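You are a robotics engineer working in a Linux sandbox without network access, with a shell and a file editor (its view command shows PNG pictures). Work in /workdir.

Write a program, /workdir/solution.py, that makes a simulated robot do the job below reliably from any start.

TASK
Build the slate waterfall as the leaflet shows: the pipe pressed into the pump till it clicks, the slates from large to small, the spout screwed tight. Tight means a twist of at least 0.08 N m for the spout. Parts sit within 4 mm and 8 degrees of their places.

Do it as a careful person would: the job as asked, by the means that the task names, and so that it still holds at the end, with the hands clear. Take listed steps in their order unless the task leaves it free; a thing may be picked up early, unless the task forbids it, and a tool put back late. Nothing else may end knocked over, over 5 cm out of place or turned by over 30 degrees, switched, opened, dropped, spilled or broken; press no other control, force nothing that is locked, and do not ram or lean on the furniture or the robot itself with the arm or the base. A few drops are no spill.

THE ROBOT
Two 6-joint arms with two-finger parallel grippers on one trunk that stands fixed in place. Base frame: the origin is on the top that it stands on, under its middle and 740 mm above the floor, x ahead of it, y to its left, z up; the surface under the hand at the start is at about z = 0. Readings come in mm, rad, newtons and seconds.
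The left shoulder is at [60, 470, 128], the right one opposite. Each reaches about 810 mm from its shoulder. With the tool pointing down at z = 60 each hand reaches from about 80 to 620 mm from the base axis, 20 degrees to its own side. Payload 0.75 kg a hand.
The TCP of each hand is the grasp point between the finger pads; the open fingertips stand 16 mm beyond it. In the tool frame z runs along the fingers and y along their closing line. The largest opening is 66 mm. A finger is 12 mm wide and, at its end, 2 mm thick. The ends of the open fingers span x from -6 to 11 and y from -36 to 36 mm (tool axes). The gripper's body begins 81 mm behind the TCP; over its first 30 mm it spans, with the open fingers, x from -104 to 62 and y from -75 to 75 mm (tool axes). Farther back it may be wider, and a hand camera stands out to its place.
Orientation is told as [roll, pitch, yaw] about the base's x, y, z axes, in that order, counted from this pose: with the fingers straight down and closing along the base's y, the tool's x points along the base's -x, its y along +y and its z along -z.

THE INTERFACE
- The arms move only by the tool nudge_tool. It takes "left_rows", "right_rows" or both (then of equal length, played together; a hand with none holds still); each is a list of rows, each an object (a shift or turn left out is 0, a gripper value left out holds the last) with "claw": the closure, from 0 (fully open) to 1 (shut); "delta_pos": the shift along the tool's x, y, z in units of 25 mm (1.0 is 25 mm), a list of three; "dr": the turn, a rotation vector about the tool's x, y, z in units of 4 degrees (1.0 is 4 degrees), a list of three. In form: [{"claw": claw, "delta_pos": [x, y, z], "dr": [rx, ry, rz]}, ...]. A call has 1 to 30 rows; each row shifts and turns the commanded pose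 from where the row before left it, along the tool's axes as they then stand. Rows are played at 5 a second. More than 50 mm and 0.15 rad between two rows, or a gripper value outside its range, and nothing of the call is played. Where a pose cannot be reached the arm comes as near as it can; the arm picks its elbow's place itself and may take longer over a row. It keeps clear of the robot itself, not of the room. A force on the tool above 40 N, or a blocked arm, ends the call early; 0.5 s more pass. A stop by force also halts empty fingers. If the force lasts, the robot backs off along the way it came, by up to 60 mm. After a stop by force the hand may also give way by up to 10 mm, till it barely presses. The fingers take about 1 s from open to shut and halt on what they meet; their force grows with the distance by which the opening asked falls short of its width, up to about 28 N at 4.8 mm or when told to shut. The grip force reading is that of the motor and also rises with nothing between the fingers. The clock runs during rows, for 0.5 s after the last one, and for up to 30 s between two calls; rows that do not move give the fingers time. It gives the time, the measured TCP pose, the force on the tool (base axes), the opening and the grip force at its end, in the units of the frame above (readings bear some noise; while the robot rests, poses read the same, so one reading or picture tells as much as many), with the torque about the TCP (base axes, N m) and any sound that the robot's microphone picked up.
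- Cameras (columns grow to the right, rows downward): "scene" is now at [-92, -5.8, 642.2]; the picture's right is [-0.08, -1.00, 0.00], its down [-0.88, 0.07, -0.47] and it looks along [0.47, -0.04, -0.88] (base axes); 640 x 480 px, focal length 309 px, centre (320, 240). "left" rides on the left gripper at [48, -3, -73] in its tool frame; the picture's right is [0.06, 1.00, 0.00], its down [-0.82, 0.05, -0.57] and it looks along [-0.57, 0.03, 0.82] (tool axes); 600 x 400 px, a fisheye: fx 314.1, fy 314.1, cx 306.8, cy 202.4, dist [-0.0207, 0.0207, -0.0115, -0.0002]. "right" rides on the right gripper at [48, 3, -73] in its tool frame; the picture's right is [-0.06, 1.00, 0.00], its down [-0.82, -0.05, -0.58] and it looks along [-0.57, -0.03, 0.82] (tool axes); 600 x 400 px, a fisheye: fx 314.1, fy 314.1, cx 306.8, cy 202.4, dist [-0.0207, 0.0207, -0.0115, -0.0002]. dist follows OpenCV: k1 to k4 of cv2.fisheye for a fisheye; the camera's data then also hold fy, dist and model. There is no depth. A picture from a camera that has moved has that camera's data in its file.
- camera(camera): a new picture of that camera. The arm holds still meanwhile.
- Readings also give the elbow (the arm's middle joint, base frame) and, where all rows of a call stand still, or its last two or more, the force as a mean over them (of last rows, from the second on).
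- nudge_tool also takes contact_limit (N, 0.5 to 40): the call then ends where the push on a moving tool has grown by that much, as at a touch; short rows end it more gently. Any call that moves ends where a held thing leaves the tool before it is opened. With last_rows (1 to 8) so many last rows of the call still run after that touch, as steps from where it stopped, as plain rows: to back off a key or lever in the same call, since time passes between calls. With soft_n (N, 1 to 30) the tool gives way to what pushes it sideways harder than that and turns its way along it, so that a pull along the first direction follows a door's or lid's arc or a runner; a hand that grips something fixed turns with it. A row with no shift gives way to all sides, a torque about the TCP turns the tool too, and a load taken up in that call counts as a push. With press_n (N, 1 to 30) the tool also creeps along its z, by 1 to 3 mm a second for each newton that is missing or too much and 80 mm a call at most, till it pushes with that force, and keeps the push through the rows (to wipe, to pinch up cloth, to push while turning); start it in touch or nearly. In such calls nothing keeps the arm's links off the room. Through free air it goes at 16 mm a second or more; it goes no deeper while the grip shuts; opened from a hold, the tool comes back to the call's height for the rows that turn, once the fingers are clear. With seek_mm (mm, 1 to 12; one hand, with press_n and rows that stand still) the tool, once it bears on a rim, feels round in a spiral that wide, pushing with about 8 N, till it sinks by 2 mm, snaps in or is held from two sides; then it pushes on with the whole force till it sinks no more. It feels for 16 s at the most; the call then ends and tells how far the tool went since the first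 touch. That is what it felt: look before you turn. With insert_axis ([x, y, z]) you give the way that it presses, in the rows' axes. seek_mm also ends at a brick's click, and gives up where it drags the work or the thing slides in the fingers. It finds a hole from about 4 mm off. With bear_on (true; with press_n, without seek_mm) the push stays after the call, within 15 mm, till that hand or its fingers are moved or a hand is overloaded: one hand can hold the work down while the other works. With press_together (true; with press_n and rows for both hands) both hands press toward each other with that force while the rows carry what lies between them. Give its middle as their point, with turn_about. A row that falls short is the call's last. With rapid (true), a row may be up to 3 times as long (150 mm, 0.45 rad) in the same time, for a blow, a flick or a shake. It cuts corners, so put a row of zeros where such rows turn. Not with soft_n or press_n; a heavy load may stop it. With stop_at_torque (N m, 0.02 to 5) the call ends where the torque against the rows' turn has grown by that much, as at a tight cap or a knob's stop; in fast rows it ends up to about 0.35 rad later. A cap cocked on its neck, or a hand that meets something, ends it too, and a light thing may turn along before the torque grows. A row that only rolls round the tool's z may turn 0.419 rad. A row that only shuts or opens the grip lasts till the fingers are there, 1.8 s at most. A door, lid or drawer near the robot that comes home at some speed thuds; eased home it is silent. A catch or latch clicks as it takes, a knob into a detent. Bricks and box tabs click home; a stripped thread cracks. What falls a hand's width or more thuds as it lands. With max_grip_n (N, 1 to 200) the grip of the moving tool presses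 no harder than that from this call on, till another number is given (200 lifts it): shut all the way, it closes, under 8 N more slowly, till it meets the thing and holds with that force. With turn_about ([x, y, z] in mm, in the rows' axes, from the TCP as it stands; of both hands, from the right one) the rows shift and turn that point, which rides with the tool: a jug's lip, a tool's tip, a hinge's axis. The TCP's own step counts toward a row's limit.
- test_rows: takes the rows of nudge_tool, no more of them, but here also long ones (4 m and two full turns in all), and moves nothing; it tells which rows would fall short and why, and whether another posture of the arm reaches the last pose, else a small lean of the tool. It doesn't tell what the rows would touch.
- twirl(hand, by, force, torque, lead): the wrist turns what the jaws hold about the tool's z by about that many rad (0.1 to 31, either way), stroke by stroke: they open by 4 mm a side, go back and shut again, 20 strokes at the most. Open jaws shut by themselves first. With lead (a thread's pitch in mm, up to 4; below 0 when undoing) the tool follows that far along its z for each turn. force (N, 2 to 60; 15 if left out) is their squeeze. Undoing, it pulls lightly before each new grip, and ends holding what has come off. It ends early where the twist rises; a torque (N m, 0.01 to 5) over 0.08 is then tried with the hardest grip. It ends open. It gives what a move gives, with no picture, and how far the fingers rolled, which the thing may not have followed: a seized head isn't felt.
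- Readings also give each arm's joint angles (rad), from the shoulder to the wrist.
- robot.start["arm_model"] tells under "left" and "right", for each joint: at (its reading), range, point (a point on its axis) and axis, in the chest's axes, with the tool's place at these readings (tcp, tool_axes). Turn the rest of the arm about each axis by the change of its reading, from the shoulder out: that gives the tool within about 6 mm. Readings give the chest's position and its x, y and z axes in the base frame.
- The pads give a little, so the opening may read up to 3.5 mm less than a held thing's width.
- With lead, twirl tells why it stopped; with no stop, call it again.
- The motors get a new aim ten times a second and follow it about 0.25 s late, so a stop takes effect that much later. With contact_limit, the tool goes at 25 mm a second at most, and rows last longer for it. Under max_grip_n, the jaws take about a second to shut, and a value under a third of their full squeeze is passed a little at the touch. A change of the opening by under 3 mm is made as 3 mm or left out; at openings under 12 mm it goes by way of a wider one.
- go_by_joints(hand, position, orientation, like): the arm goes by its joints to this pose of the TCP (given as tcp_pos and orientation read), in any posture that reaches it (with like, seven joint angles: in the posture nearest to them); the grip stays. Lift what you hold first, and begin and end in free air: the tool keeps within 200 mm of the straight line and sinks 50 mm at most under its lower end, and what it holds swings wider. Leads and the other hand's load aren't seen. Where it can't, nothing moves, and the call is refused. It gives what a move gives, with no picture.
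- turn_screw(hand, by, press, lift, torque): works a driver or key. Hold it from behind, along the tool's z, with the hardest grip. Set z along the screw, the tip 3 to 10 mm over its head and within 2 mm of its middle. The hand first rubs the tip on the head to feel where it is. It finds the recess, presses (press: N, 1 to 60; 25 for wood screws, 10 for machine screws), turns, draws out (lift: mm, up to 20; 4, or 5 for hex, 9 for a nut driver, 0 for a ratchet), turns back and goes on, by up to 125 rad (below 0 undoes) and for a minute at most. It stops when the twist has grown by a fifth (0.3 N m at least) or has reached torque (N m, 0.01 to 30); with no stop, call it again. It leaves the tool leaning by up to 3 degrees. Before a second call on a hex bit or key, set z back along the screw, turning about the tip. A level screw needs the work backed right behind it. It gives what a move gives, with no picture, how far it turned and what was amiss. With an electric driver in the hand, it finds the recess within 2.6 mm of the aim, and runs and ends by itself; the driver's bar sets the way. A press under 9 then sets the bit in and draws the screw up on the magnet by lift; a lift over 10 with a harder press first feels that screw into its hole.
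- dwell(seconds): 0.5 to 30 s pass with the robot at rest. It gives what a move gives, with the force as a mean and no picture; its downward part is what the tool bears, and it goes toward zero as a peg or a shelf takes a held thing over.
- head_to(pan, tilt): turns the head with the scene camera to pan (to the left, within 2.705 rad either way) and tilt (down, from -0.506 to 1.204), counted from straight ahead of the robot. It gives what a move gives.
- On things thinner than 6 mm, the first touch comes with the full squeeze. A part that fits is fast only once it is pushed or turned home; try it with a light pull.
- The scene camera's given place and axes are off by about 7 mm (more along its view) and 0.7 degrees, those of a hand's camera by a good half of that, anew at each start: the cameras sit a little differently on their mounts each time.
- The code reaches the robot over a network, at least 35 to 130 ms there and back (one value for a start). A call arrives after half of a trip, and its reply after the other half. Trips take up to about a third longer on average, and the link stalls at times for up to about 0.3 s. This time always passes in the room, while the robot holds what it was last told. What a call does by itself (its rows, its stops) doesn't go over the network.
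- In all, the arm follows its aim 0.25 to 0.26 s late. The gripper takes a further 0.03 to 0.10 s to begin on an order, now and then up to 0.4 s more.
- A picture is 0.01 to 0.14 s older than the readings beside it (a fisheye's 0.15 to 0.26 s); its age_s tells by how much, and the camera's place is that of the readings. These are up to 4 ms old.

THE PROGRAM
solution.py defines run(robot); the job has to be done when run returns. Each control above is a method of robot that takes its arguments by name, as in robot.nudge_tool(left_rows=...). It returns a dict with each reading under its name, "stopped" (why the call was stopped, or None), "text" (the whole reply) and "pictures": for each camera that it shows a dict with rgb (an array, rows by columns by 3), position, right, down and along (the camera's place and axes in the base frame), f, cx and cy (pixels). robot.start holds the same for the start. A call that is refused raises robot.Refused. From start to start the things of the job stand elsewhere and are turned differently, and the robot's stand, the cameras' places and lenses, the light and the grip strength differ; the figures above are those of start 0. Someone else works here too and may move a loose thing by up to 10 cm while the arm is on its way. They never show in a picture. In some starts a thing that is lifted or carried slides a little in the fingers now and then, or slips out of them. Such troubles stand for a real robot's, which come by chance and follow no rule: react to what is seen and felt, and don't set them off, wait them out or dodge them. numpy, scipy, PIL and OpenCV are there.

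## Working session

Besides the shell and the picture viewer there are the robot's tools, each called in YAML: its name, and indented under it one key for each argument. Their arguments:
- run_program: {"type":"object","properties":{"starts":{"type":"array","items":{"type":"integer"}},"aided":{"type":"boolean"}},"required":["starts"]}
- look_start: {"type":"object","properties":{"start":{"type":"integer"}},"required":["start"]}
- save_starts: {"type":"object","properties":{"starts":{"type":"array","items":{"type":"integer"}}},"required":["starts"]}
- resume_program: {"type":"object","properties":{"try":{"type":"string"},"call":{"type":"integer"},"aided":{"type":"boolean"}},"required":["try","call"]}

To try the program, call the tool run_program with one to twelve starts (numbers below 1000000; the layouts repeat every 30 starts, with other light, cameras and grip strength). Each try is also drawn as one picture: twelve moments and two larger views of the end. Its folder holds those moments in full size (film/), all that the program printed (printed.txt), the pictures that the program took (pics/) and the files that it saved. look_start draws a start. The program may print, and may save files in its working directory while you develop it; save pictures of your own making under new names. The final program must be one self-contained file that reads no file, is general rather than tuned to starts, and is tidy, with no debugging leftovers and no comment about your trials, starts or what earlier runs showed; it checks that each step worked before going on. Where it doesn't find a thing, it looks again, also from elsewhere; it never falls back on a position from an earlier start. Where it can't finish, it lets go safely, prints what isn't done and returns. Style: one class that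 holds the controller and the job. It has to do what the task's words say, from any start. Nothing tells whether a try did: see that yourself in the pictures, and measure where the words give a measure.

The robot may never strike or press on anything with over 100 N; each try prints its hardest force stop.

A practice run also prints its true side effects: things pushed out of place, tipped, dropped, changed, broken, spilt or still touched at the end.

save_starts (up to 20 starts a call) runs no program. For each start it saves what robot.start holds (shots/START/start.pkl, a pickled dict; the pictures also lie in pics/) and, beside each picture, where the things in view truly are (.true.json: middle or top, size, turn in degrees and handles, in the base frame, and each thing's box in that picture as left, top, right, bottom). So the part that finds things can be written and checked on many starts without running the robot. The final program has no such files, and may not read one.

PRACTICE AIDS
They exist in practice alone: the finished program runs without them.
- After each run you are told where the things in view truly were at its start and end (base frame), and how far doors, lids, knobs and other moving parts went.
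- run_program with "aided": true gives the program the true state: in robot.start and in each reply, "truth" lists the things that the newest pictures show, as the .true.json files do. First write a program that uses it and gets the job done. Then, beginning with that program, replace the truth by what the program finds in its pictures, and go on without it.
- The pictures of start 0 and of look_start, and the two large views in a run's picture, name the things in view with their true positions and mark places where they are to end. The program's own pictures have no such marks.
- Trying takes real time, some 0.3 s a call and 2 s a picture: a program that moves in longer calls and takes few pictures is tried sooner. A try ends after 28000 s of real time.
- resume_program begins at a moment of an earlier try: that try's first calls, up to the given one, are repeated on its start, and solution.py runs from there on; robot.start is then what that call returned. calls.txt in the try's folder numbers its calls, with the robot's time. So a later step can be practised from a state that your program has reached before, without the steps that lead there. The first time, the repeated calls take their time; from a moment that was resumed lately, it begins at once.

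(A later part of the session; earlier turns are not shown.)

View /workdir/view/a.png

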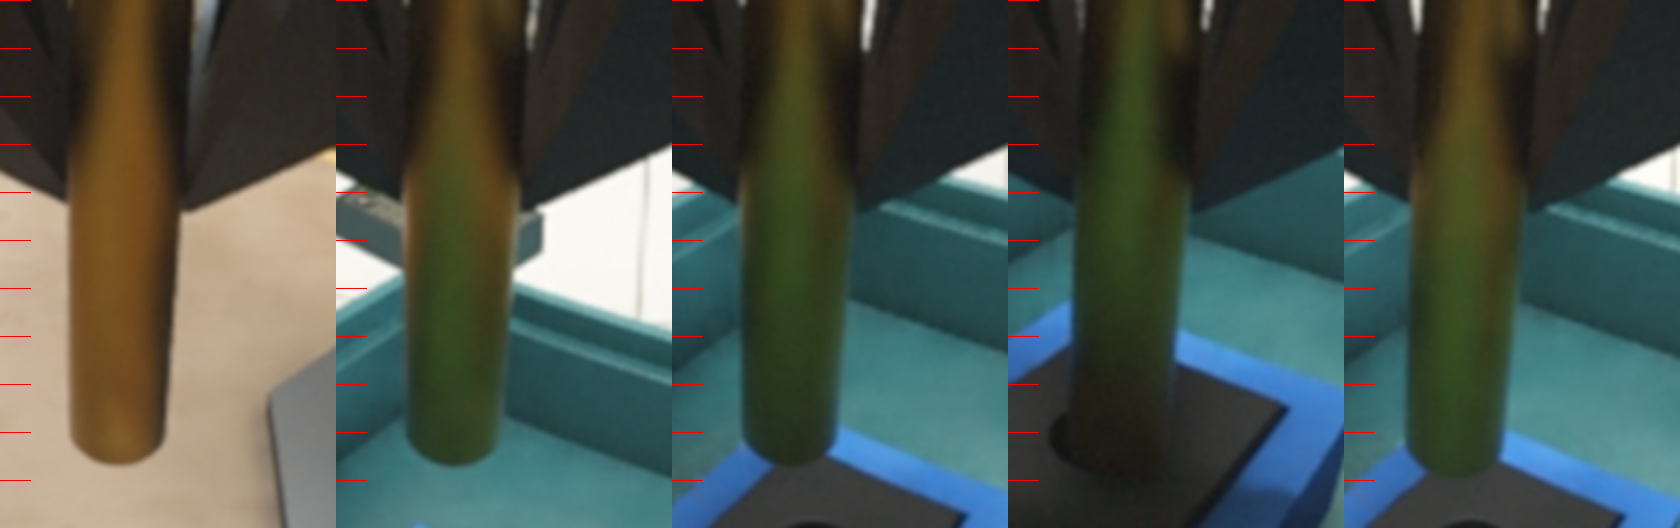

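```bash
cd /workdir; wc -l src/*.py dev/hook.py; sed -n 1,420p src/g_job.py
```

```text
   236 src/a_math.py
   211 src/b_edges.py
   148 src/c_parts.py
   110 src/d_find.py
    59 src/e_adjust.py
   104 src/f_space.py
  1098 src/g_job.py
   139 dev/hook.py
  2105 total


# ---------------------------------------------------------------- the job
# Trouble that a step can recover from is raised as a RuntimeError.

PARKED = {hand: backward(hand, make_pose((115, side * 665, 300), tool_axes(side * 1.3)))
          for hand, side in zip(HANDS, (1, -1))}
SCENE_PANS = (-0.4, 0.05, 0.5)
CLUTTER_HEIGHT = 70
TRAVEL_HEIGHT = 100
CALIBRATION_VIEWS = ((0, 60, 330), (0, 85, 300), (-60, 65, 300), (60, 65, 300), (0, 42, 280), (-115, 70, 280),
                     (115, 70, 280), (-85, 45, 260), (85, 45, 260), (30, 40, 380), (-30, 40, 380), (0, 70, 400),
                     (0, 35, 450), (-40, 50, 330), (40, 50, 330), (160, 65, 280), (25, 35, 300), (-25, 35, 300),
                     (20, 50, 420), (-20, 50, 420), (40, 26, 350), (-20, 26, 430), (0, 26, 300), (0, 35, 360))
TAP_OFFSETS = np.array([(0.5 * math.cos(2.4 * k), 0.35 * math.sin(2.4 * k), 0) for k in range(30)]) * np.sqrt(np.arange(30))[:, None]
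SLIPS = [upright(x, 0, 8 + z) @ make_pose(rotation=turn(1, swing)) @ upright(0, 0, -8) for x, z, swing in (
    (0, 0, 0), (0, 5, 0), (0, -4, 0), (0, 0, 0.12), (0, 0, -0.12), (0, 0, 0.26), (0, 0, -0.26), (5, 0, 0), (-5, 0, 0))]
SWIVELS = [upright(0, 0, 0, angle) for angle in np.radians([3, -3, 6, -6, 10, -10])]
SINKS = SLIPS[:3]
PAD = np.array([2.5, 0, 11])
PUSHES = (15, 20, 25, 30)
STROKE_LEANS = np.radians([0, 10, 18, 26, 34, 42])
STROKE_STEP = math.radians(12)
MOST_TURN = 6 * 2 * math.pi
ATTEMPTS = 7


def resists(twists):
    """Whether the last few twists, noisy as they are, show a thread that is tight."""
    return any(sum(twists[-count:]) > 0.2 + 0.06 * count for count in range(1, 6))


class Builder:
    """Drives the two arms and builds the waterfall."""

    def __init__(self, robot):
        self.robot = robot
        self.random = np.random.default_rng(0)
        self.arms = {hand: Record(calibration=np.zeros(len(CALIBRATION_SPREAD)), sightings=[], held=None, parked=False)
                     for hand in HANDS}
        self.clicked = self.tight = False
        self.basin_lost = True
        self.note(robot.start)
        for hand, arm in self.arms.items():
            arm.aim = arm.q
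            arm.mount = inverse(forward(hand, arm.q)) @ make_view(robot.start["pictures"][hand]).pose
        self.leaflets, self.stands, self.hints, self.refuted, self.loose, self.built = [], [], [], [], [], []
        self.basin = self.sighted_by = self.overview = self.plan = None
        self.setbacks, self.remarks, self.tested = [], [], {}
        self.wall = wall_behind(upright(470, 0))

    # ------------------------------------------------------------ readings and moves

    def note(self, reply):
        self.clicked |= any(sound in str(reply.get("heard")) for sound in ("snap", "click"))
        for hand, arm in self.arms.items():
            axes = Rotation.from_euler("xyz", reply[f"{hand}_orientation"]).as_matrix() @ TOOL_DOWN
            coarse = np.delete(reply[f"{hand}_joint angles"], 2) * JOINT_SIGN[hand]
            fine = backward(hand, make_pose(reply[f"{hand}_tcp_pos"], axes))
            arm.q = fine if fine is not None and np.abs(fine - coarse).max() < 0.01 else coarse
            arm.opening, arm.force = reply[f"{hand}_grip_width"], np.array(reply[f"{hand}_contact_force"])
            arm.twist = -axes[:, 2] @ reply[f"{hand}_moment"]
        return reply

    def call(self, control, **arguments):
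        """Uses one of the robot's controls and notes the readings that it gives."""
        try:
            return self.note(getattr(self.robot, control)(**arguments))
        except self.robot.Refused as refusal:
            raise RuntimeError(f"the robot refused {control}: {refusal}") from None

    def tool(self, hand):
        return make_pose(*true_tool(hand, self.arms[hand].q, self.arms[hand].calibration))

    def joints_for(self, hand, pose):
        """The motor readings that truly put the tool at this pose, or None if the arm can't take it."""
        calibration = self.arms[hand].calibration
        q = backward(hand, inverse(base_error(hand, calibration)) @ pose)
        if q is None:
            return None
        q = q - joint_errors(q - calibration[:6], calibration)
        return q if self.allowed(q) else None

    @staticmethod
    def allowed(q):
        return bool(((q > JOINT_LOW) & (q < JOINT_HIGH)).all())

    def rows_along(self, hand, poses):
        """The rows that take the commanded pose through these poses."""
        poses = [forward(hand, self.arms[hand].aim), *poses]
        return [{"delta_pos": (step[:3, 3] / 25).tolist(), "dr": (to_rotvec(step[:3, :3]) / math.radians(4)).tolist()}
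                for step in (inverse(before) @ after for before, after in zip(poses, poses[1:]))]

    def play(self, hand, path):
        """Sends the arm through a list of joint vectors, one for each row; too long a step gets more rows."""
        arm, poses = self.arms[hand], []
        for before, after in zip([arm.aim, *path], path):
            step = inverse(forward(hand, before)) @ forward(hand, after)
            count = int(max(norm(step[:3, 3]) / 42, norm(to_rotvec(step[:3, :3])) / 0.125)) + 1
            poses += [forward(hand, q) for q in np.linspace(before, after, count + 1)[1:]]
        rows, arm.parked = self.rows_along(hand, poses), False
        for first in range(0, len(rows), 30):
            reply = self.call("nudge_tool", **{f"{hand}_rows": rows[first:first + 30]})
            if reply["stopped"] or "would meet" in reply["text"]:
                arm.aim = arm.q
                raise RuntimeError(f"the {hand} arm was stopped: {reply['stopped'] or 'too near to the robot'}")
        arm.aim = path[-1]

    def accepted(self, hand, path, opening):
        """Asks the robot whether it would go down along this path of joint vectors, given from the bottom up."""
        key = (hand, *np.round(path[0], 2), round(opening))
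        if key not in self.tested:
            joints = [*np.linspace(self.arms[hand].aim, path[-1], 10)[1:], *path[::-1]]
            rows = [dict(row, claw=1 - opening / FULL_OPENING)
                    for row in self.rows_along(hand, [forward(hand, q) for q in joints])]
            try:
                self.tested[key] = "fall short" not in self.robot.test_rows(**{f"{hand}_rows": rows})["text"]
            except self.robot.Refused:
                return False
        return self.tested[key]

    def sweep(self, hand, corners, pace=1.0):
        """Moves smoothly through joint vectors, straight from one to the next, and comes to rest."""
        corners = np.array([self.arms[hand].q, *corners])
        fine = np.vstack([corners[:1], *(np.linspace(a, b, 12)[1:] for a, b in zip(corners, corners[1:]))])
        tcp, axes = chain(hand, fine)[2:]
        effort = np.maximum(norm(np.diff(tcp, axis=0)) / 33, norm(to_rotvec(axes[1:] @ axes[:-1].transpose(0, 2, 1))) / 0.1)
        along = np.r_[0, np.cumsum(effort + 1e-6)] / pace
        speeds = np.minimum(1, 0.35 * np.arange(1, math.ceil(along[-1]) + 4))
        speeds = np.minimum(speeds, speeds[::-1])
        marks = np.r_[0, np.cumsum(speeds) / speeds.sum()] * along[-1]
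        path = np.stack([np.interp(marks, along, joint) for joint in fine.T], 1)
        aims = path[1:] + lead(hand, path[1:], way_of(np.diff(path, axis=0)))
        self.play(hand, [*aims, aims[-1]])

    def rezero(self, hand):
        """Sets the commanded pose anew, since rows only tell steps from it."""
        aim = self.arms[hand].aim
        pose = forward(hand, aim)
        orientation = Rotation.from_matrix(pose[:3, :3] @ TOOL_DOWN).as_euler("xyz")
        self.call("go_by_joints", hand=hand, position=pose[:3, 3].tolist(), orientation=orientation.tolist(),
                  like=np.insert(aim * JOINT_SIGN[hand], 2, 0).tolist())

    def set_opening(self, hand, opening, **options):
        row = {"claw": float(np.clip(1 - opening / FULL_OPENING, 0, 1))}
        self.call("nudge_tool", **{f"{hand}_rows": [row, row]}, **options)

    def slide(self, hand, pose, pace=0.7):
        """Moves the tool along a straight line."""
        start = self.tool(hand)
        swivel = to_rotvec(pose[:3, :3] @ start[:3, :3].T)
        count = int(norm(pose[:3, 3] - start[:3, 3]) // 15) + 1
        path = [self.joints_for(hand, make_pose(start[:3, 3] + share * (pose - start)[:3, 3],
                                                from_rotvec(share * swivel) @ start[:3, :3]))
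                for share in np.arange(1, count + 1) / count]
        if any(q is None for q in path):
            raise RuntimeError(f"the {hand} arm can't reach along its line")
        self.sweep(hand, path, pace)

    def steer(self, hand, pose, point=(0, 0, 0), held_up=math.inf):
        """One small, exact step toward a pose; tells by how much `point` of the tool has missed its place.
        If that stays less than `held_up` too high, what each joint lacks trims its lead for further steps."""
        arm, goal = self.arms[hand], self.joints_for(hand, pose)
        if goal is None:
            raise RuntimeError(f"the {hand} arm can't reach its goal")
        way = way_of(goal - arm.q)
        shares = np.array([1 + way, 1 - way]) / 2
        self.play(hand, [goal + lead(hand, goal, way) + (shares * arm.trim).sum(0)])
        miss = apply(self.tool(hand), point) - apply(pose, point)
        if miss[2] < held_up:
            arm.trim += 0.35 * shares * np.clip(goal - arm.q, -0.008, 0.008)
        return miss

    def begin_steering(self, hand):
        self.rezero(hand)
        self.arms[hand].trim = np.zeros((2, 6))

    # ------------------------------------------------------------ free space

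    def screens(self, *without):
        """The boxes of all known things but these."""
        things = [thing for thing in (*self.leaflets, *self.stands, *self.loose, *self.built)
                  if not any(thing is x for x in without)]
        return [box for thing in things for box in boxes_of(thing, any(thing is x for x in self.loose))]

    def obstacles(self, *without):
        return [*FIXTURES, self.wall, *self.screens(*without)]

    def clearance(self, hand, path, boxes, balls, floor=-100.0):
        """For each joint vector, how far the arm keeps from the boxes and above the floor."""
        path = np.atleast_2d(path)
        centres, radii = arm_balls(hand, path + joint_errors(path, self.arms[hand].calibration), balls)
        return np.minimum(gaps(centres, radii, boxes), centres[..., 2] - radii - floor).min(1)

    def balls(self, hand):
        arm = self.arms[hand]
        return np.vstack([hand_balls(arm.opening)] + ([balls_of(arm.held.kind, arm.held.pose)] if arm.held else []))

    def route(self, hand, goal):
        """Joint vectors to pass on the way to the goal, well clear of everything; None if there is no such way."""
        start, boxes, balls = self.arms[hand].q, self.obstacles(), self.balls(hand)
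        ends = self.clearance(hand, [start, goal], boxes, balls, CLUTTER_HEIGHT)
        if ends[1] < 8:
            return None
        for attempt in range(80):
            middles = [start + (goal - start) * share for share in ([], [0.5], [0.15, 0.85])[min(attempt, 2 - attempt % 2)]]
            lift = self.random.uniform(0, 0.6) * np.array([0, -1, 0, 0, 0.6, 0])
            corners = np.array([start, *(q + lift + self.random.normal(size=6) * attempt / 250 for q in middles), goal])
            if not self.allowed(corners[1:]):
                continue
            path = np.vstack([np.linspace(a, b, int(np.abs(b - a).max() / 0.05) + 3) for a, b in zip(corners, corners[1:])])
            along = np.r_[0, np.cumsum(norm(np.diff(chain(hand, path)[2], axis=0)))]
            needed = np.minimum(np.minimum(ends[0] - 3 + 0.15 * along, ends[1] - 3 + 0.15 * (along[-1] - along)), 28)
            if (self.clearance(hand, path, boxes, balls, CLUTTER_HEIGHT) >= needed).all():
                return corners[1:]
        return None

    def travel(self, hand, goal):
        """Takes the arm to these joint angles, the other one being parked. Tells whether there was a way."""
        if goal is None:
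            return False
        corners = self.route(hand, goal)
        if corners is None:
            return False
        if goal is not PARKED[hand]:
            self.park(OTHER[hand])
        self.sweep(hand, corners, 0.85 if self.arms[hand].held else 1.0)
        if np.abs(self.arms[hand].q - goal).max() > 0.05:
            self.rezero(hand)
        return True

    def park(self, hand):
        if not self.arms[hand].parked:
            if not self.travel(hand, PARKED[hand]):
                raise RuntimeError(f"the {hand} arm finds no way to its rest")
            self.arms[hand].parked = True

    # ------------------------------------------------------------ pictures

    def picture(self, hand):
        arm = self.arms[hand]
        self.call("dwell", seconds=0.5)
        view = make_view(self.robot.camera(camera=hand)["pictures"][hand])
        fine = backward(hand, view.pose @ inverse(arm.mount))
        arm.q = fine if fine is not None and np.abs(fine - arm.q).max() < 0.01 else arm.q
        view.hand, view.q, view.mount = hand, arm.q, arm.mount
        view.pose = true_mount(arm.mount, arm.calibration)
        for side in (1, -1):
            hide(view, (FINGER_CORNERS + (0, arm.opening / 2, 0)) * (1, side, 1), 3 if arm.sightings else 15)
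        view.pose = self.tool(hand) @ view.pose
        hide_robot(view, self.arms)
        return view

    def look(self, hand, point, options):
        """A picture of a point from the first of the options (azimuth from the arm's own direction and
        elevation in degrees, distance) that the arm can take; None if it can take none."""
        arm = self.arms[hand]
        eye = true_mount(arm.mount, arm.calibration)[:3, 3]
        outward = math.atan2(*(point - SHOULDER[hand])[1::-1])
        for azimuth, elevation, distance in options:
            heading, slope = outward + math.radians(azimuth), math.radians(elevation)
            axes = tool_axes(heading, math.radians(65) - slope)
            sight = turn(2, heading) @ (math.cos(slope), 0, -math.sin(slope))
            q = self.joints_for(hand, make_pose(point - distance * sight - axes @ eye, axes))
            if q is not None and self.clearance(hand, q, self.obstacles(), self.balls(hand), CLUTTER_HEIGHT)[0] > 22 \
                    and self.travel(hand, q):
                if arm.held is None and arm.opening < FULL_OPENING - 4:
                    self.set_opening(hand, FULL_OPENING)
                return self.picture(hand)
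        return None

    def look_down(self, hand, point, distance):
        options = [(azimuth, elevation, distance + extra) for elevation in (70, 60, 80, 50, 42) for extra in (0, 50, 110)
                   for azimuth in (0, 50, -50, 100, -100, 150, -150)]
        return self.look(hand, point, options)

    def look_aslant(self, hand, point, distance, side):
        """A picture from one side, a little different each time."""
        aside, higher = self.random.uniform(-1, 1, 2) * (7, 3)
        return self.look(hand, point, [(side * azimuth + aside, elevation + higher, distance + extra) for extra in (0, 40, 90)
                                       for elevation in (50, 42, 60, 35) for azimuth in (45, 65, 30, 90, 15, 120)])

    # ------------------------------------------------------------ finding things

    def survey(self):
        """Takes stock of the table with the scene camera."""
        for hand in HANDS:
            self.park(hand)
        views = []
        for pan in SCENE_PANS:
            self.call("head_to", pan=pan, tilt=1.0)
            self.call("dwell", seconds=0.5)
            views.append(make_view(self.robot.camera(camera="scene")["pictures"]["scene"]))
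            hide_robot(views[-1], self.arms)
        self.overview = views[1]
        if not self.leaflets:
            self.locate_leaflets(views)
        self.add_hints(views, [kind for kind in KIT if self.wanted(kind)])
        if self.basin_lost:
            self.locate_basin(max(gather(views, "basin"), key=lambda hint: hint.score, default=None))

    def locate_leaflets(self, views):
        """Finds the job's leaflet, which stands before the wall, and those of the kits to either side."""
        for corners in [(400, -350), (640, 550)], [(400, -1200), (640, -450)], [(230, 700), (480, 1250)]:
            hint = max(gather(views, "leaflet", corners), key=lambda hint: hint.score, default=None)
            if hint and hint.score > 0.3:
                self.leaflets.append(hint)
                if corners[0][1] < 0 < corners[1][1]:
                    self.wall = wall_behind(hint.pose)

    def locate_basin(self, hint):
        """Takes the best hint for the basin, at first or after it has been moved."""
        if hint and hint.score > 0.45:
            if self.basin is None:
                self.basin = Record(kind="basin", pose=hint.pose, step=None)
                self.built.append(self.basin)
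            self.move_work(nearest_stance("basin", hint.pose, self.basin.pose))
            self.sort_hints()
        elif self.basin is None:
            raise RuntimeError("the basin wasn't found")
        self.basin_lost = False

    def lose_basin(self, trouble):
        self.basin_lost, self.sighted_by = True, None
        raise RuntimeError(trouble)

    def wanted(self, kind):
        return KIT[kind] - sum(thing.kind == kind for thing in self.built)

    def add_hints(self, views, kinds, corners=TABLE):
        for view in views:
            for leaflet in self.leaflets:
                hide(view, apply(leaflet.pose, LEAFLET_CORNERS), 1)
        for kind in kinds:
            for hint in gather(views, kind, corners):
                if sum(old.kind == kind and apart(hint, old) < 20 for old in self.refuted) < 2:
                    self.hints.append(hint)
        self.sort_hints()

    def sort_hints(self):
        """Takes the best hints that don't contradict each other for the loose things."""
        self.loose = []
        for hint in sorted(self.hints, key=lambda hint: -hint.score):
            if hint.score > 0.45 and sum(thing.kind == hint.kind for thing in self.loose) < self.wanted(hint.kind) \
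                    and not any(overlap(hint, thing) for thing in self.loose + self.built):
                self.loose.append(hint)

    def forget(self, thing, kinds=KIT):
        self.hints = [hint for hint in self.hints if hint.kind not in kinds or apart(hint, thing) > 20]
        self.sort_hints()

    def nearer_hand(self, point):
        return min(HANDS, key=lambda hand: norm(point[:2] - SHOULDER[hand][:2]))

    def find(self, kind):
        """A loose thing of this kind, confirmed from close by. Looks again, and from elsewhere, as needed."""
        searches = self.searches(kind)
        while True:
            things = [thing for thing in self.loose if thing.kind == kind]
            if things:
                thing = max(things, key=lambda thing: thing.score)
                if self.confirm(self.nearer_hand(thing.pose[:3, 3]), thing):
                    return thing
            elif not next(searches, False):
                raise RuntimeError(f"no {kind} was found")

    def searches(self, kind):
        """Each turn of this generator looks for hints in one more way."""
        self.survey()
        yield True
        beyond = self.basin.pose[:2, 3] * (1, 1.2) + (130, 0)
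        for x, y in [beyond, (130, 660), (230, 470), (230, -470), (380, 620), (400, 330), (150, 220), (150, -220),
                     (400, -250), (600, -250), (400, 0), (600, 330), (420, -500), (100, 0), (130, -640)]:
            point = np.array([min(x, 560), y, 0.0])
            self.calibrate(self.nearer_hand(point))
            view = self.look_down(self.nearer_hand(point), point, 290)
            if view:
                self.add_hints([view], [kind], np.clip([point[:2] - 220, point[:2] + 220], *TABLE))
                yield True

    def confirm(self, hand, thing):
        """Looks at a thing from close by and corrects its pose. If it isn't there, what is there is noted instead."""
        self.calibrate(hand)
        shape = SHAPES[thing.kind]
        point, distance = apply(thing.pose, 0.6 * shape.size[2] * UP), 180 + 0.5 * max(shape.size)
        view = self.look_aslant(hand, point, distance, self.random.choice((1, -1))) if thing.kind in ("pipe", "cup") else None
        view = view or self.look_down(hand, point, distance)
        if view is None:
            raise RuntimeError(f"the {hand} hand can't get a view of the {thing.kind}")
        if self.recognise(view, thing, 22, 88):
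            thing.view = view
            for other in self.loose:
                if other is not thing and apart(other, thing) < 220:
                    self.recognise(view, other, 16, 12)
            return True
        self.refuted.append(thing)
        self.forget(thing, [thing.kind])
        self.add_hints([view], [kind for kind in KIT if self.wanted(kind)],
                       np.clip([thing.pose[:2, 3] - 140, thing.pose[:2, 3] + 140], *TABLE))
        return False

    def recognise(self, view, thing, reach, swivel):
        """Corrects a thing's pose if the view shows it within `reach` mm and `swivel` degrees of that pose."""
        shape = SHAPES[thing.kind]
        alike = likeness(beside_table(view), shape)
        turns = (0,) if shape.round else np.radians(np.arange(-swivel, swivel + 1, 4))
        pose = search(view, shape, thing.pose, reach, turns, alike=alike)
        result = fit([view], shape, pose, slide_spread(shape), screens=self.screens(thing))
        score = rate(view, thing.kind, result, alike)
        if score > 0.5:
            thing.pose, thing.score = result.pose, 1 + score
        return score > 0.5

    # ------------------------------------------------------------ calibration and the work in progress

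    def sight_basin(self, view, pose, reach):
        """The best fit of the basin near this pose, in a view whose own pose is in doubt."""
        shape, results = SHAPES["basin"], []
        for share in (-0.045, -0.015, 0.015, 0.045):
            start = shifted(pose, share * (pose[:3, 3] - view.pose[:3, 3]))
```

```bash
cd /workdir; sed -n 420,780p src/g_job.py
```

```text
            start = shifted(pose, share * (pose[:3, 3] - view.pose[:3, 3]))
            start = search(view, shape, start, reach, np.radians(np.arange(-6, 7, 2)), True)
            results.append(fit([view], shape, start, [30, 30, 15, 0.05, 0.05, 0.1], (6, 4, 3, 2, 2), self.screens(self.basin)))
        return max(results, key=lambda result: result.support)

    def repose(self, view):
        """Gives a hand's view the pose that follows from the calibration as it now stands."""
        arm = self.arms[view.hand]
        view.pose = make_pose(*true_tool(view.hand, view.q, arm.calibration)) @ true_mount(arm.mount, arm.calibration)

    def calibrate(self, hand):
        """Finds the errors of an arm's joints and of its camera's mount from views of the basin, once."""
        arm = self.arms[hand]
        if arm.sightings:
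            return
        site, views, sightings = make_site(self.basin.pose, 1.5 if self.sighted_by else 15), [], []
        arm.calibration[:] = 0
        for option in CALIBRATION_VIEWS:
            view = self.look(hand, apply(upright(*site.place), 30 * UP), [option]) if len(views) < 9 else None
            result = view and self.sight_basin(view, upright(*site.place), 30 if len(views) > 1 else 60)
            if result and result.support > 0.62 and result.seen > 0.4:
                views.append(view)
                sightings.append(make_sighting(result.matches[0], site))
                adjust(sightings, arm.calibration)
        for index, view in enumerate(views):
            self.repose(view)
            result = fit([view], SHAPES["basin"], upright(*site.place), [5, 5, 5, 0.02, 0.02, 0.02], (4, 3, 2, 2), self.screens(self.basin))
            if result.support > 0.62:
                sightings[index] = make_sighting(result.matches[0], site)
        while len(sightings) >= 6:
            errors = adjust(sightings, arm.calibration)
            if max(errors) < 0.7:
                arm.sightings = sightings
                if self.sighted_by is None:
                    self.move_work(upright(*site.place))
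                return
            del sightings[np.argmax(errors)]
        arm.calibration[:] = 0
        self.lose_basin(f"the {hand} hand's views of the basin don't agree")

    def move_work(self, pose):
        """Gives the basin a new pose, and all that is built in it."""
        change = pose @ inverse(self.basin.pose)
        for thing in self.built:
            thing.pose = pose if thing is self.basin else change @ thing.pose

    def part(self, kind):
        return next((thing for thing in self.built if thing.kind == kind), None)

    def inspect(self, hand):
        """Two views of the work from different sides. They update the basin, the calibration and the pipe."""
        self.calibrate(hand)
        arm, shape, pipe = self.arms[hand], SHAPES["basin"], self.part("pipe")
        point, distance = (apply(self.basin.pose, 130 * UP), 215) if pipe else (apply(self.basin.pose, 35 * UP), 210)
        views = []
        for side in (1, -1):
            view = self.look_aslant(hand, point, distance, side)
            if view is None:
                raise RuntimeError(f"the {hand} hand can't get a view of the basin")
            views.append(view)
        starts = [self.basin.pose, *(search(view, shape, self.basin.pose, 12, np.radians([-2, -1, 0, 1, 2])) for view in views)]
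        self.move_work(max((fit(views, shape, start, slide_spread(shape), screens=self.screens(self.basin)) for start in starts),
                           key=lambda result: result.support).pose)
        site = make_site(self.basin.pose)
        results = [fit([view], shape, self.basin.pose, [2, 2, 2, 0.01, 0.01, 0.01], screens=self.screens(self.basin))
                   for view in views]
        if min(result.support for result in results) < 0.55:
            self.lose_basin("the basin isn't where it was")
        arm.sightings += [make_sighting(result.matches[0], site) for result in results]
        adjust(arm.sightings, arm.calibration)
        self.move_work(upright(*site.place))
        for view in views:
            self.repose(view)
        self.sighted_by = hand
        for thing in self.built[1:]:
            if thing is self.built[-1] or thing.kind in ("pipe", "deck") or thing.kind == "pump" and not pipe:
                self.measure(views, thing)

    def measure(self, views, thing):
        """Fits a built part, starting from its place, and notes whether it is seen there."""
        shape = SHAPES.get(f"built {thing.kind}", SHAPES[thing.kind])
        goal = nearest_stance(thing.kind, self.goal(thing.step), thing.pose)
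        spread = [0.7, 0.7, 0.7, 0.03, 0.03, 0] if thing.kind == "pipe" else [2, 2, 2, 0.02, 0.02, 0 if shape.round else 0.08]
        starts = [goal, shifted(goal, (thing.step.rest - goal[2, 3]) * UP)] if thing.kind == "spout" else [goal]
        result = max((fit(views, shape, start, spread, (6, 4, 3, 2, 2), self.screens(thing)) for start in starts),
                     key=lambda result: result.support)
        thing.seen, thing.view = result.support > 0.45, views[0]
        thing.pose = result.pose if thing.seen else starts[-1]

    # ------------------------------------------------------------ choosing a grip

    def opening_for(self, hand, path, grip, boxes):
        """How wide the fingers may open round a part along this path, and how far the arm then keeps from the boxes."""
        for spare in (16, 11, 7):
            opening = min(grip.width + spare, FULL_OPENING)
            gap = self.clearance(hand, path, boxes, hand_balls(opening)).min()
            if gap > 3 or gap < -5:
                break
        return opening, gap

    def shaft(self, hand, tool, height):
        """The joint vectors from just under this pose of the tool up by `height`; None if the arm can't take them."""
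        path = [self.joints_for(hand, shifted(tool, rise * UP)) for rise in np.linspace(-3, height, 4)]
        return None if any(q is None for q in path) else np.array(path)

    def access(self, hand, kind, pose, grip, top, boxes, carried=True):
        """The cost of coming straight down from height `top` to a part at `pose`; infinite if that can't be done."""
        path = self.shaft(hand, pose @ grip.pose, top - pose[2, 3])
        if path is None:
            return math.inf
        opening, gap = self.opening_for(hand, path, grip, boxes)
        balls = np.vstack([hand_balls(opening), balls_of(kind, inverse(grip.pose))]) if carried else hand_balls(opening)
        room = gaps(*arm_balls(hand, path, hand_balls(opening)), SHOULDER_GUARDS).min()
        if gap < 0.5 or room < -15 or self.clearance(hand, path[-1], boxes, balls)[0] < 10:
            return math.inf
        if room < 28 and not self.accepted(hand, path, min(opening + 6, FULL_OPENING)):
            return math.inf
        strain = max(0, 0.9 - path[:, 2].min()) * 3 + max(0, 0.55 - path[:, 4].min()) * 4 + norm(path[0, [3, 5]] * (0.35, 0.18))
        return 10 / (gap + 1.5) + 8 / (opening - grip.width) - 0.5 + strain + 0.08 * max(0, 15 - room)

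    def best_pick(self, hand, thing, grip):
        """The cheapest (cost, stance) for taking a loose thing with this grip."""
        boxes = self.obstacles(thing)
        return min(((self.access(hand, thing.kind, pose, grip, TRAVEL_HEIGHT, boxes) + self.crowding(thing, pose, grip), pose)
                    for pose in stances(thing.kind, thing.pose)), key=lambda option: option[0])

    def crowding(self, thing, pose, grip):
        """A cost for things of any kind that show where the fingers would come down."""
        view = getattr(thing, "view", None)
        if view is None or HOLDS[thing.kind].tip > 60 or thing.kind == "deck":
            return 0.0
        if not hasattr(view, "clutter"):
            view.clutter = clutter(view)
        spots = np.array([(x, side * (grip.width / 2 + y), 10) for x in (-8, 2, 12) for y in (8, 14, 20) for side in (1, -1)])
        return 10 * sample(view.clutter, pixels(view, apply(pose @ grip.pose, spots) * (1, 1, 0) + 5 * UP)).mean()

    def best_place(self, hand, step, grip, pose=None, top=None):
        """The cheapest (cost, stance) for setting a part in its place with this grip, or for gripping it at `pose`."""
        boxes, carried, top = self.surroundings(step), pose is None, top or self.hover_height(step)
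        pose = shifted(self.goal(step), (step.rest - step.place[2, 3]) * UP) if carried else pose
        return min(((self.access(hand, step.kind, stance, grip, top, boxes, carried), stance)
                    for stance in stances(step.kind, pose)), key=lambda option: option[0])

    def surroundings(self, step):
        """What the hand has to keep clear of at a part's place."""
        beside = ("basin", "cup") if step.kind in ("pipe", "spout") else ("basin", "cup", "pipe")
        return self.obstacles(*(thing for thing in self.built if thing.kind not in beside or thing.step is step))

    @staticmethod
    def hover_height(step):
        return PIPE_TOP + 25 if step.guide == "pipe" else TRAVEL_HEIGHT + 20 * (step.kind == "cup")

    def goal(self, step):
        """Where a part is to end: over the middle of its guide, and turned with the basin."""
        base = self.part("deck").pose if step.guide == "deck" else self.basin.pose
        goal = upright(*base[:2, 3], 0, yaw_of(base)) @ step.place
        if step.guide == "pump":
            pump = self.part("pump").pose
            goal = upright(*apply(pump, 34 * UP)[:2], goal[2, 3], yaw_of(pump))
        return self.on_pipe(goal) if step.guide == "pipe" else goal

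    def on_pipe(self, pose):
        """The pose, shifted sideways onto the pipe's axis."""
        pipe = self.part("pipe").pose
        along = np.clip((pose[2, 3] + 5 - pipe[2, 3]) / pipe[2, 2], 0, 158)
        return make_pose(np.r_[apply(pipe, along * UP)[:2], pose[2, 3]], pose[:3, :3])

    def cheapest(self, hold, pick, place=lambda hand, grip: (0, None)):
        """The best hand and grip, given what the pick and the placing cost with each; None if none will do.
        Hands and leans that have had trouble in this step count as dearer."""
        best = None
        for hand, way, lean in itertools.product(HANDS, hold.ways, hold.leans):
            grip = make_grip(hold, lean, *way)
            bias = grip.cost + 0.3 * (hand != self.sighted_by)
            bias += sum(0.4 + 0.6 * (plan.grip.lean == lean) for plan in self.setbacks if plan and plan.hand == hand)
            pick_cost, start = pick(hand, grip)
            if pick_cost + bias < (best.cost if best else math.inf):
                place_cost, end = place(hand, grip)
                if pick_cost + place_cost + bias < (best.cost if best else math.inf):
                    best = Record(cost=pick_cost + place_cost + bias, hand=hand, grip=grip, start=start, end=end)
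        return best

    def plan_direct(self, thing, step):
        return self.cheapest(HOLDS[thing.kind], lambda hand, grip: self.best_pick(hand, thing, grip),
                             lambda hand, grip: self.best_place(hand, step, grip))

    def free_spots(self, thing):
        """Places on the table that are clear of everything and near to both arms, the best first."""
        shape, boxes = SHAPES[thing.kind], self.obstacles(thing)
        radius = math.hypot(*shape.size[:2]) / 2
        spots = table_grid(25, [(75, -325), (450, 326)])
        room = gaps(spots + 12 * UP, radius, boxes + [make_box(self.basin.pose, SHAPES["basin"].size)])
        reach = np.max([norm(spots[:, :2] - SHOULDER[hand][:2]) for hand in HANDS], axis=0)
        strewn = sample(blur(clutter(self.overview), 0.25 * radius + 3), pixels(self.overview, spots))
        merit = np.where(room > 20, np.minimum(room, 70) - 0.3 * reach - 150 * strewn, -math.inf)
        for _ in range(8):
            if merit.max() > -math.inf:
                spot = spots[merit.argmax()]
                merit[norm(spots - spot) < 70] = -math.inf
                yield [Record(kind=thing.kind, pose=upright(*spot, yaw))
                       for yaw in ((0,) if shape.round else np.radians([0, 45, 90, 135]))]

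    def plan_relay(self, thing, step):
        """A move to a free spot on the table from which the thing can be taken to its place."""
        def pick(hand, grip):
            return self.best_pick(hand, thing, grip)

        best, hold = None, HOLDS[thing.kind]
        usual = self.cheapest(hold, pick)
        makeshift = thing.kind in MAKESHIFTS and (not usual or usual.cost > 5) and self.cheapest(MAKESHIFTS[thing.kind], pick)
        if makeshift and (not usual or makeshift.cost + 2 < usual.cost):
            hold = MAKESHIFTS[thing.kind]
        for spot in self.free_spots(thing) if thing.kind != "pipe" and (usual or makeshift) else ():
            for there in spot:
                first = self.cheapest(hold, pick, lambda hand, grip: self.best_pick(hand, there, grip))
                second = first and self.plan_direct(there, step)
                if second and (best is None or first.cost + second.cost < best.cost):
                    best, best.cost = first, first.cost + second.cost
            if best and best.cost < 6:
                break
        return best

    # ------------------------------------------------------------ taking hold

    def approach(self, thing, plan, top):
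        """Brings the open fingers down round a thing, from where it would hang at height `top`. Returns its stance."""
        hand, grip, shape = plan.hand, plan.grip, SHAPES[thing.kind]
        self.plan, stance = plan, inverse(thing.pose) @ plan.start
        if not self.travel(hand, self.joints_for(hand, shifted(plan.start @ grip.pose, (top - plan.start[2, 3]) * UP))):
            raise RuntimeError(f"the {hand} arm finds no way to the {thing.kind}")
        self.slide(hand, shifted(plan.start @ grip.pose, 52 * UP))
        self.begin_steering(hand)
        wobble = 0.02 * (thing.kind == "pipe")
        spread = [3, 3, 1.5, wobble, wobble, 0 if shape.round else 0.05]
        result = fit([thing.view, self.picture(hand)], shape, thing.pose, spread, (6, 4, 3, 2, 2), self.screens(thing))
        if result.matches[1].agree.sum() < 0.35 * len(result.matches[1].agree):
            raise RuntimeError(f"the {thing.kind} isn't where it was")
        thing.pose = result.pose
        self.open_round(hand, thing.pose @ stance @ grip.pose, grip, thing)
        for rise in (40, 30, 22, 15, 9, 4, 0):
            miss = self.steer(hand, shifted(thing.pose @ stance @ grip.pose, rise * UP), PAD)
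            if miss[2] > 4 and self.arms[hand].force[2] > 7:
                raise RuntimeError(f"the fingers met something on their way to the {thing.kind}")
        return thing.pose @ stance

    def open_round(self, hand, tool, grip, thing):
        """Opens the fingers as wide as is safe round a thing, for the tool at this pose and above it."""
        step, path = getattr(thing, "step", None), self.shaft(hand, tool, 50)
        boxes = self.surroundings(step) if step else self.obstacles(thing)
        self.set_opening(hand, self.opening_for(hand, self.arms[hand].q if path is None else path, grip, boxes)[0])

    def shut(self, hand, grip, kind):
        self.set_opening(hand, 0, max_grip_n=grip.squeeze)
        self.call("dwell", seconds=0.7)
        if not max(min(grip.width, SHAPES[kind].size[1]) - 7, 2) < self.arms[hand].opening < grip.width + 4:
            raise RuntimeError(f"the fingers didn't get the {kind}")

    def pick(self, thing, plan, top=TRAVEL_HEIGHT):
        """Takes a thing and lifts it to height `top`."""
        hand, arm = plan.hand, self.arms[plan.hand]
        stance = self.approach(thing, plan, max(top, thing.pose[2, 3] + 52))
        self.shut(hand, plan.grip, thing.kind)
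        arm.held = Record(kind=thing.kind, pose=inverse(self.tool(hand)) @ stance, width=arm.opening, grip=plan.grip,
                          support=None)
        arm.held.pose[1, 3] = inverse(plan.grip.pose)[1, 3]
        if thing.kind == "pipe":
            self.clicked = False
            self.stands = [Record(kind="stand", pose=upright(*stance[:2, 3], 0, yaw_of(stance)))]
        self.built = [other for other in self.built if other is not thing]
        self.forget(thing)
        self.rise(hand, top - thing.pose[2, 3])
        self.check_hold(hand)

    def plan_regrip(self, thing, hold, top, **placing):
        """A plan for gripping a part that is built in, with a hand that has inspected it."""
        def pick(hand, grip):
            return self.best_place(hand, thing.step, grip, thing.pose, top)

        plan = self.cheapest(HOLDS[hold], pick, **placing)
        if plan is None:
            raise RuntimeError(f"no hand can reach the {thing.kind} in its place")
        if plan.hand != self.sighted_by:
            self.inspect(plan.hand)
            plan.start = nearest_stance(thing.kind, thing.pose, plan.start)
        return plan

    def check_hold(self, hand, slips=SLIPS):
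        """Sees that the part is still in the fingers, and how it lies there: it may have slid, or swung between them."""
        arm = self.arms[hand]
        held, shape = arm.held, SHAPES.get(f"held {arm.held.kind}", SHAPES[arm.held.kind])
        view = self.picture(hand)
        if arm.opening < held.width - 5:
            raise RuntimeError(f"the {held.kind} has slipped out of the fingers")
        tool, screens = self.tool(hand), self.screens()

        def fitted(pose, looseness=1.0, reaches=(10, 7, 5, 3, 2, 2)):
            spread = np.array([0.2 if held.kind == "pipe" else 2, 2, 2, 0.05, 0.05, 0 if shape.round else 0.05]) * looseness
            return fit([view], shape, tool @ pose, spread, reaches, screens)

        best = fitted(held.pose) if held.support is None else fitted(held.pose, 0.03, (2, 2))
        usual = held.support or 0.75
        starts = [slip @ held.pose for slip in slips] + [held.pose @ swivel for swivel in SWIVELS if held.kind == "deck"]
        for start in starts if best.support < usual - 0.15 else ():
            result = fitted(start)
            if result.support > max(best.support + 0.08, usual - 0.15) and result.seen > 0.6 * best.seen:
                best = result
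        if best.support > usual - 0.2:
            held.pose, held.support = inverse(tool) @ best.pose, min(best.support, 0.9)
        return view

    def held_pose(self, hand):
        return self.tool(hand) @ self.arms[hand].held.pose

    def rise(self, hand, height):
        self.slide(hand, shifted(self.tool(hand), height * UP))

    def let_go(self, hand, thing, top):
        """Opens the fingers a little and draws the hand straight up, till it is as if the thing hung at `top`."""
        arm, height = self.arms[hand], self.held_pose(hand)[2, 3]
        self.open_round(hand, self.tool(hand), arm.held.grip, thing)
        arm.held = None
        self.rise(hand, top - height)

    # ------------------------------------------------------------ setting down

    def carry(self, hand, pose):
        arm = self.arms[hand]
        if not self.travel(hand, self.joints_for(hand, pose @ inverse(arm.held.pose))):
            raise RuntimeError(f"the {hand} arm finds no way with the {arm.held.kind}")
        self.begin_steering(hand)
        return self.check_hold(hand)

    def check_guide(self, hand, view, guide):
        """Sees that the basin is still there, and corrects the pose of what the held part is to go on or into,
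        if enough of them shows past that part."""
        held = boxes_of(Record(kind=self.arms[hand].held.kind, pose=self.held_pose(hand)))
        for thing in self.basin, guide:
            shape = SHAPES[thing.kind]
            spread = [1, 1, 0.5, 0, 0, 0 if shape.round else 0.01]
            result = fit([view], shape, thing.pose, spread, (6, 4, 3, 2, 2), self.screens(thing) + held)
            if len(result.matches[0].agree) > 60 and result.support < 0.15 and thing is self.basin:
                self.lose_basin("the basin has been moved")
            if len(result.matches[0].agree) > 25 and result.support > 0.55 and thing is guide:
                guide.pose = result.pose

    def steer_held(self, hand, pose, held_up=math.inf):
        held = self.arms[hand].held
        return self.steer(hand, pose @ inverse(held.pose), held.pose[:3, 3], held_up)

    def lower(self, hand, course, heights):
        """Lowers the held part through these heights along `course`, which gives its pose at each.
        Tells whether it has come to bear on something."""
        arm, least = self.arms[hand], math.inf
        for height in heights:
            least = min(least + 0.5, arm.force[2])
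            behind = self.steer_held(hand, course(height))[2]
            if behind > (2.2 if arm.force[2] > least + 5 else 3.6):
                return True
        return False

    def enter(self, hand, course, step):
```

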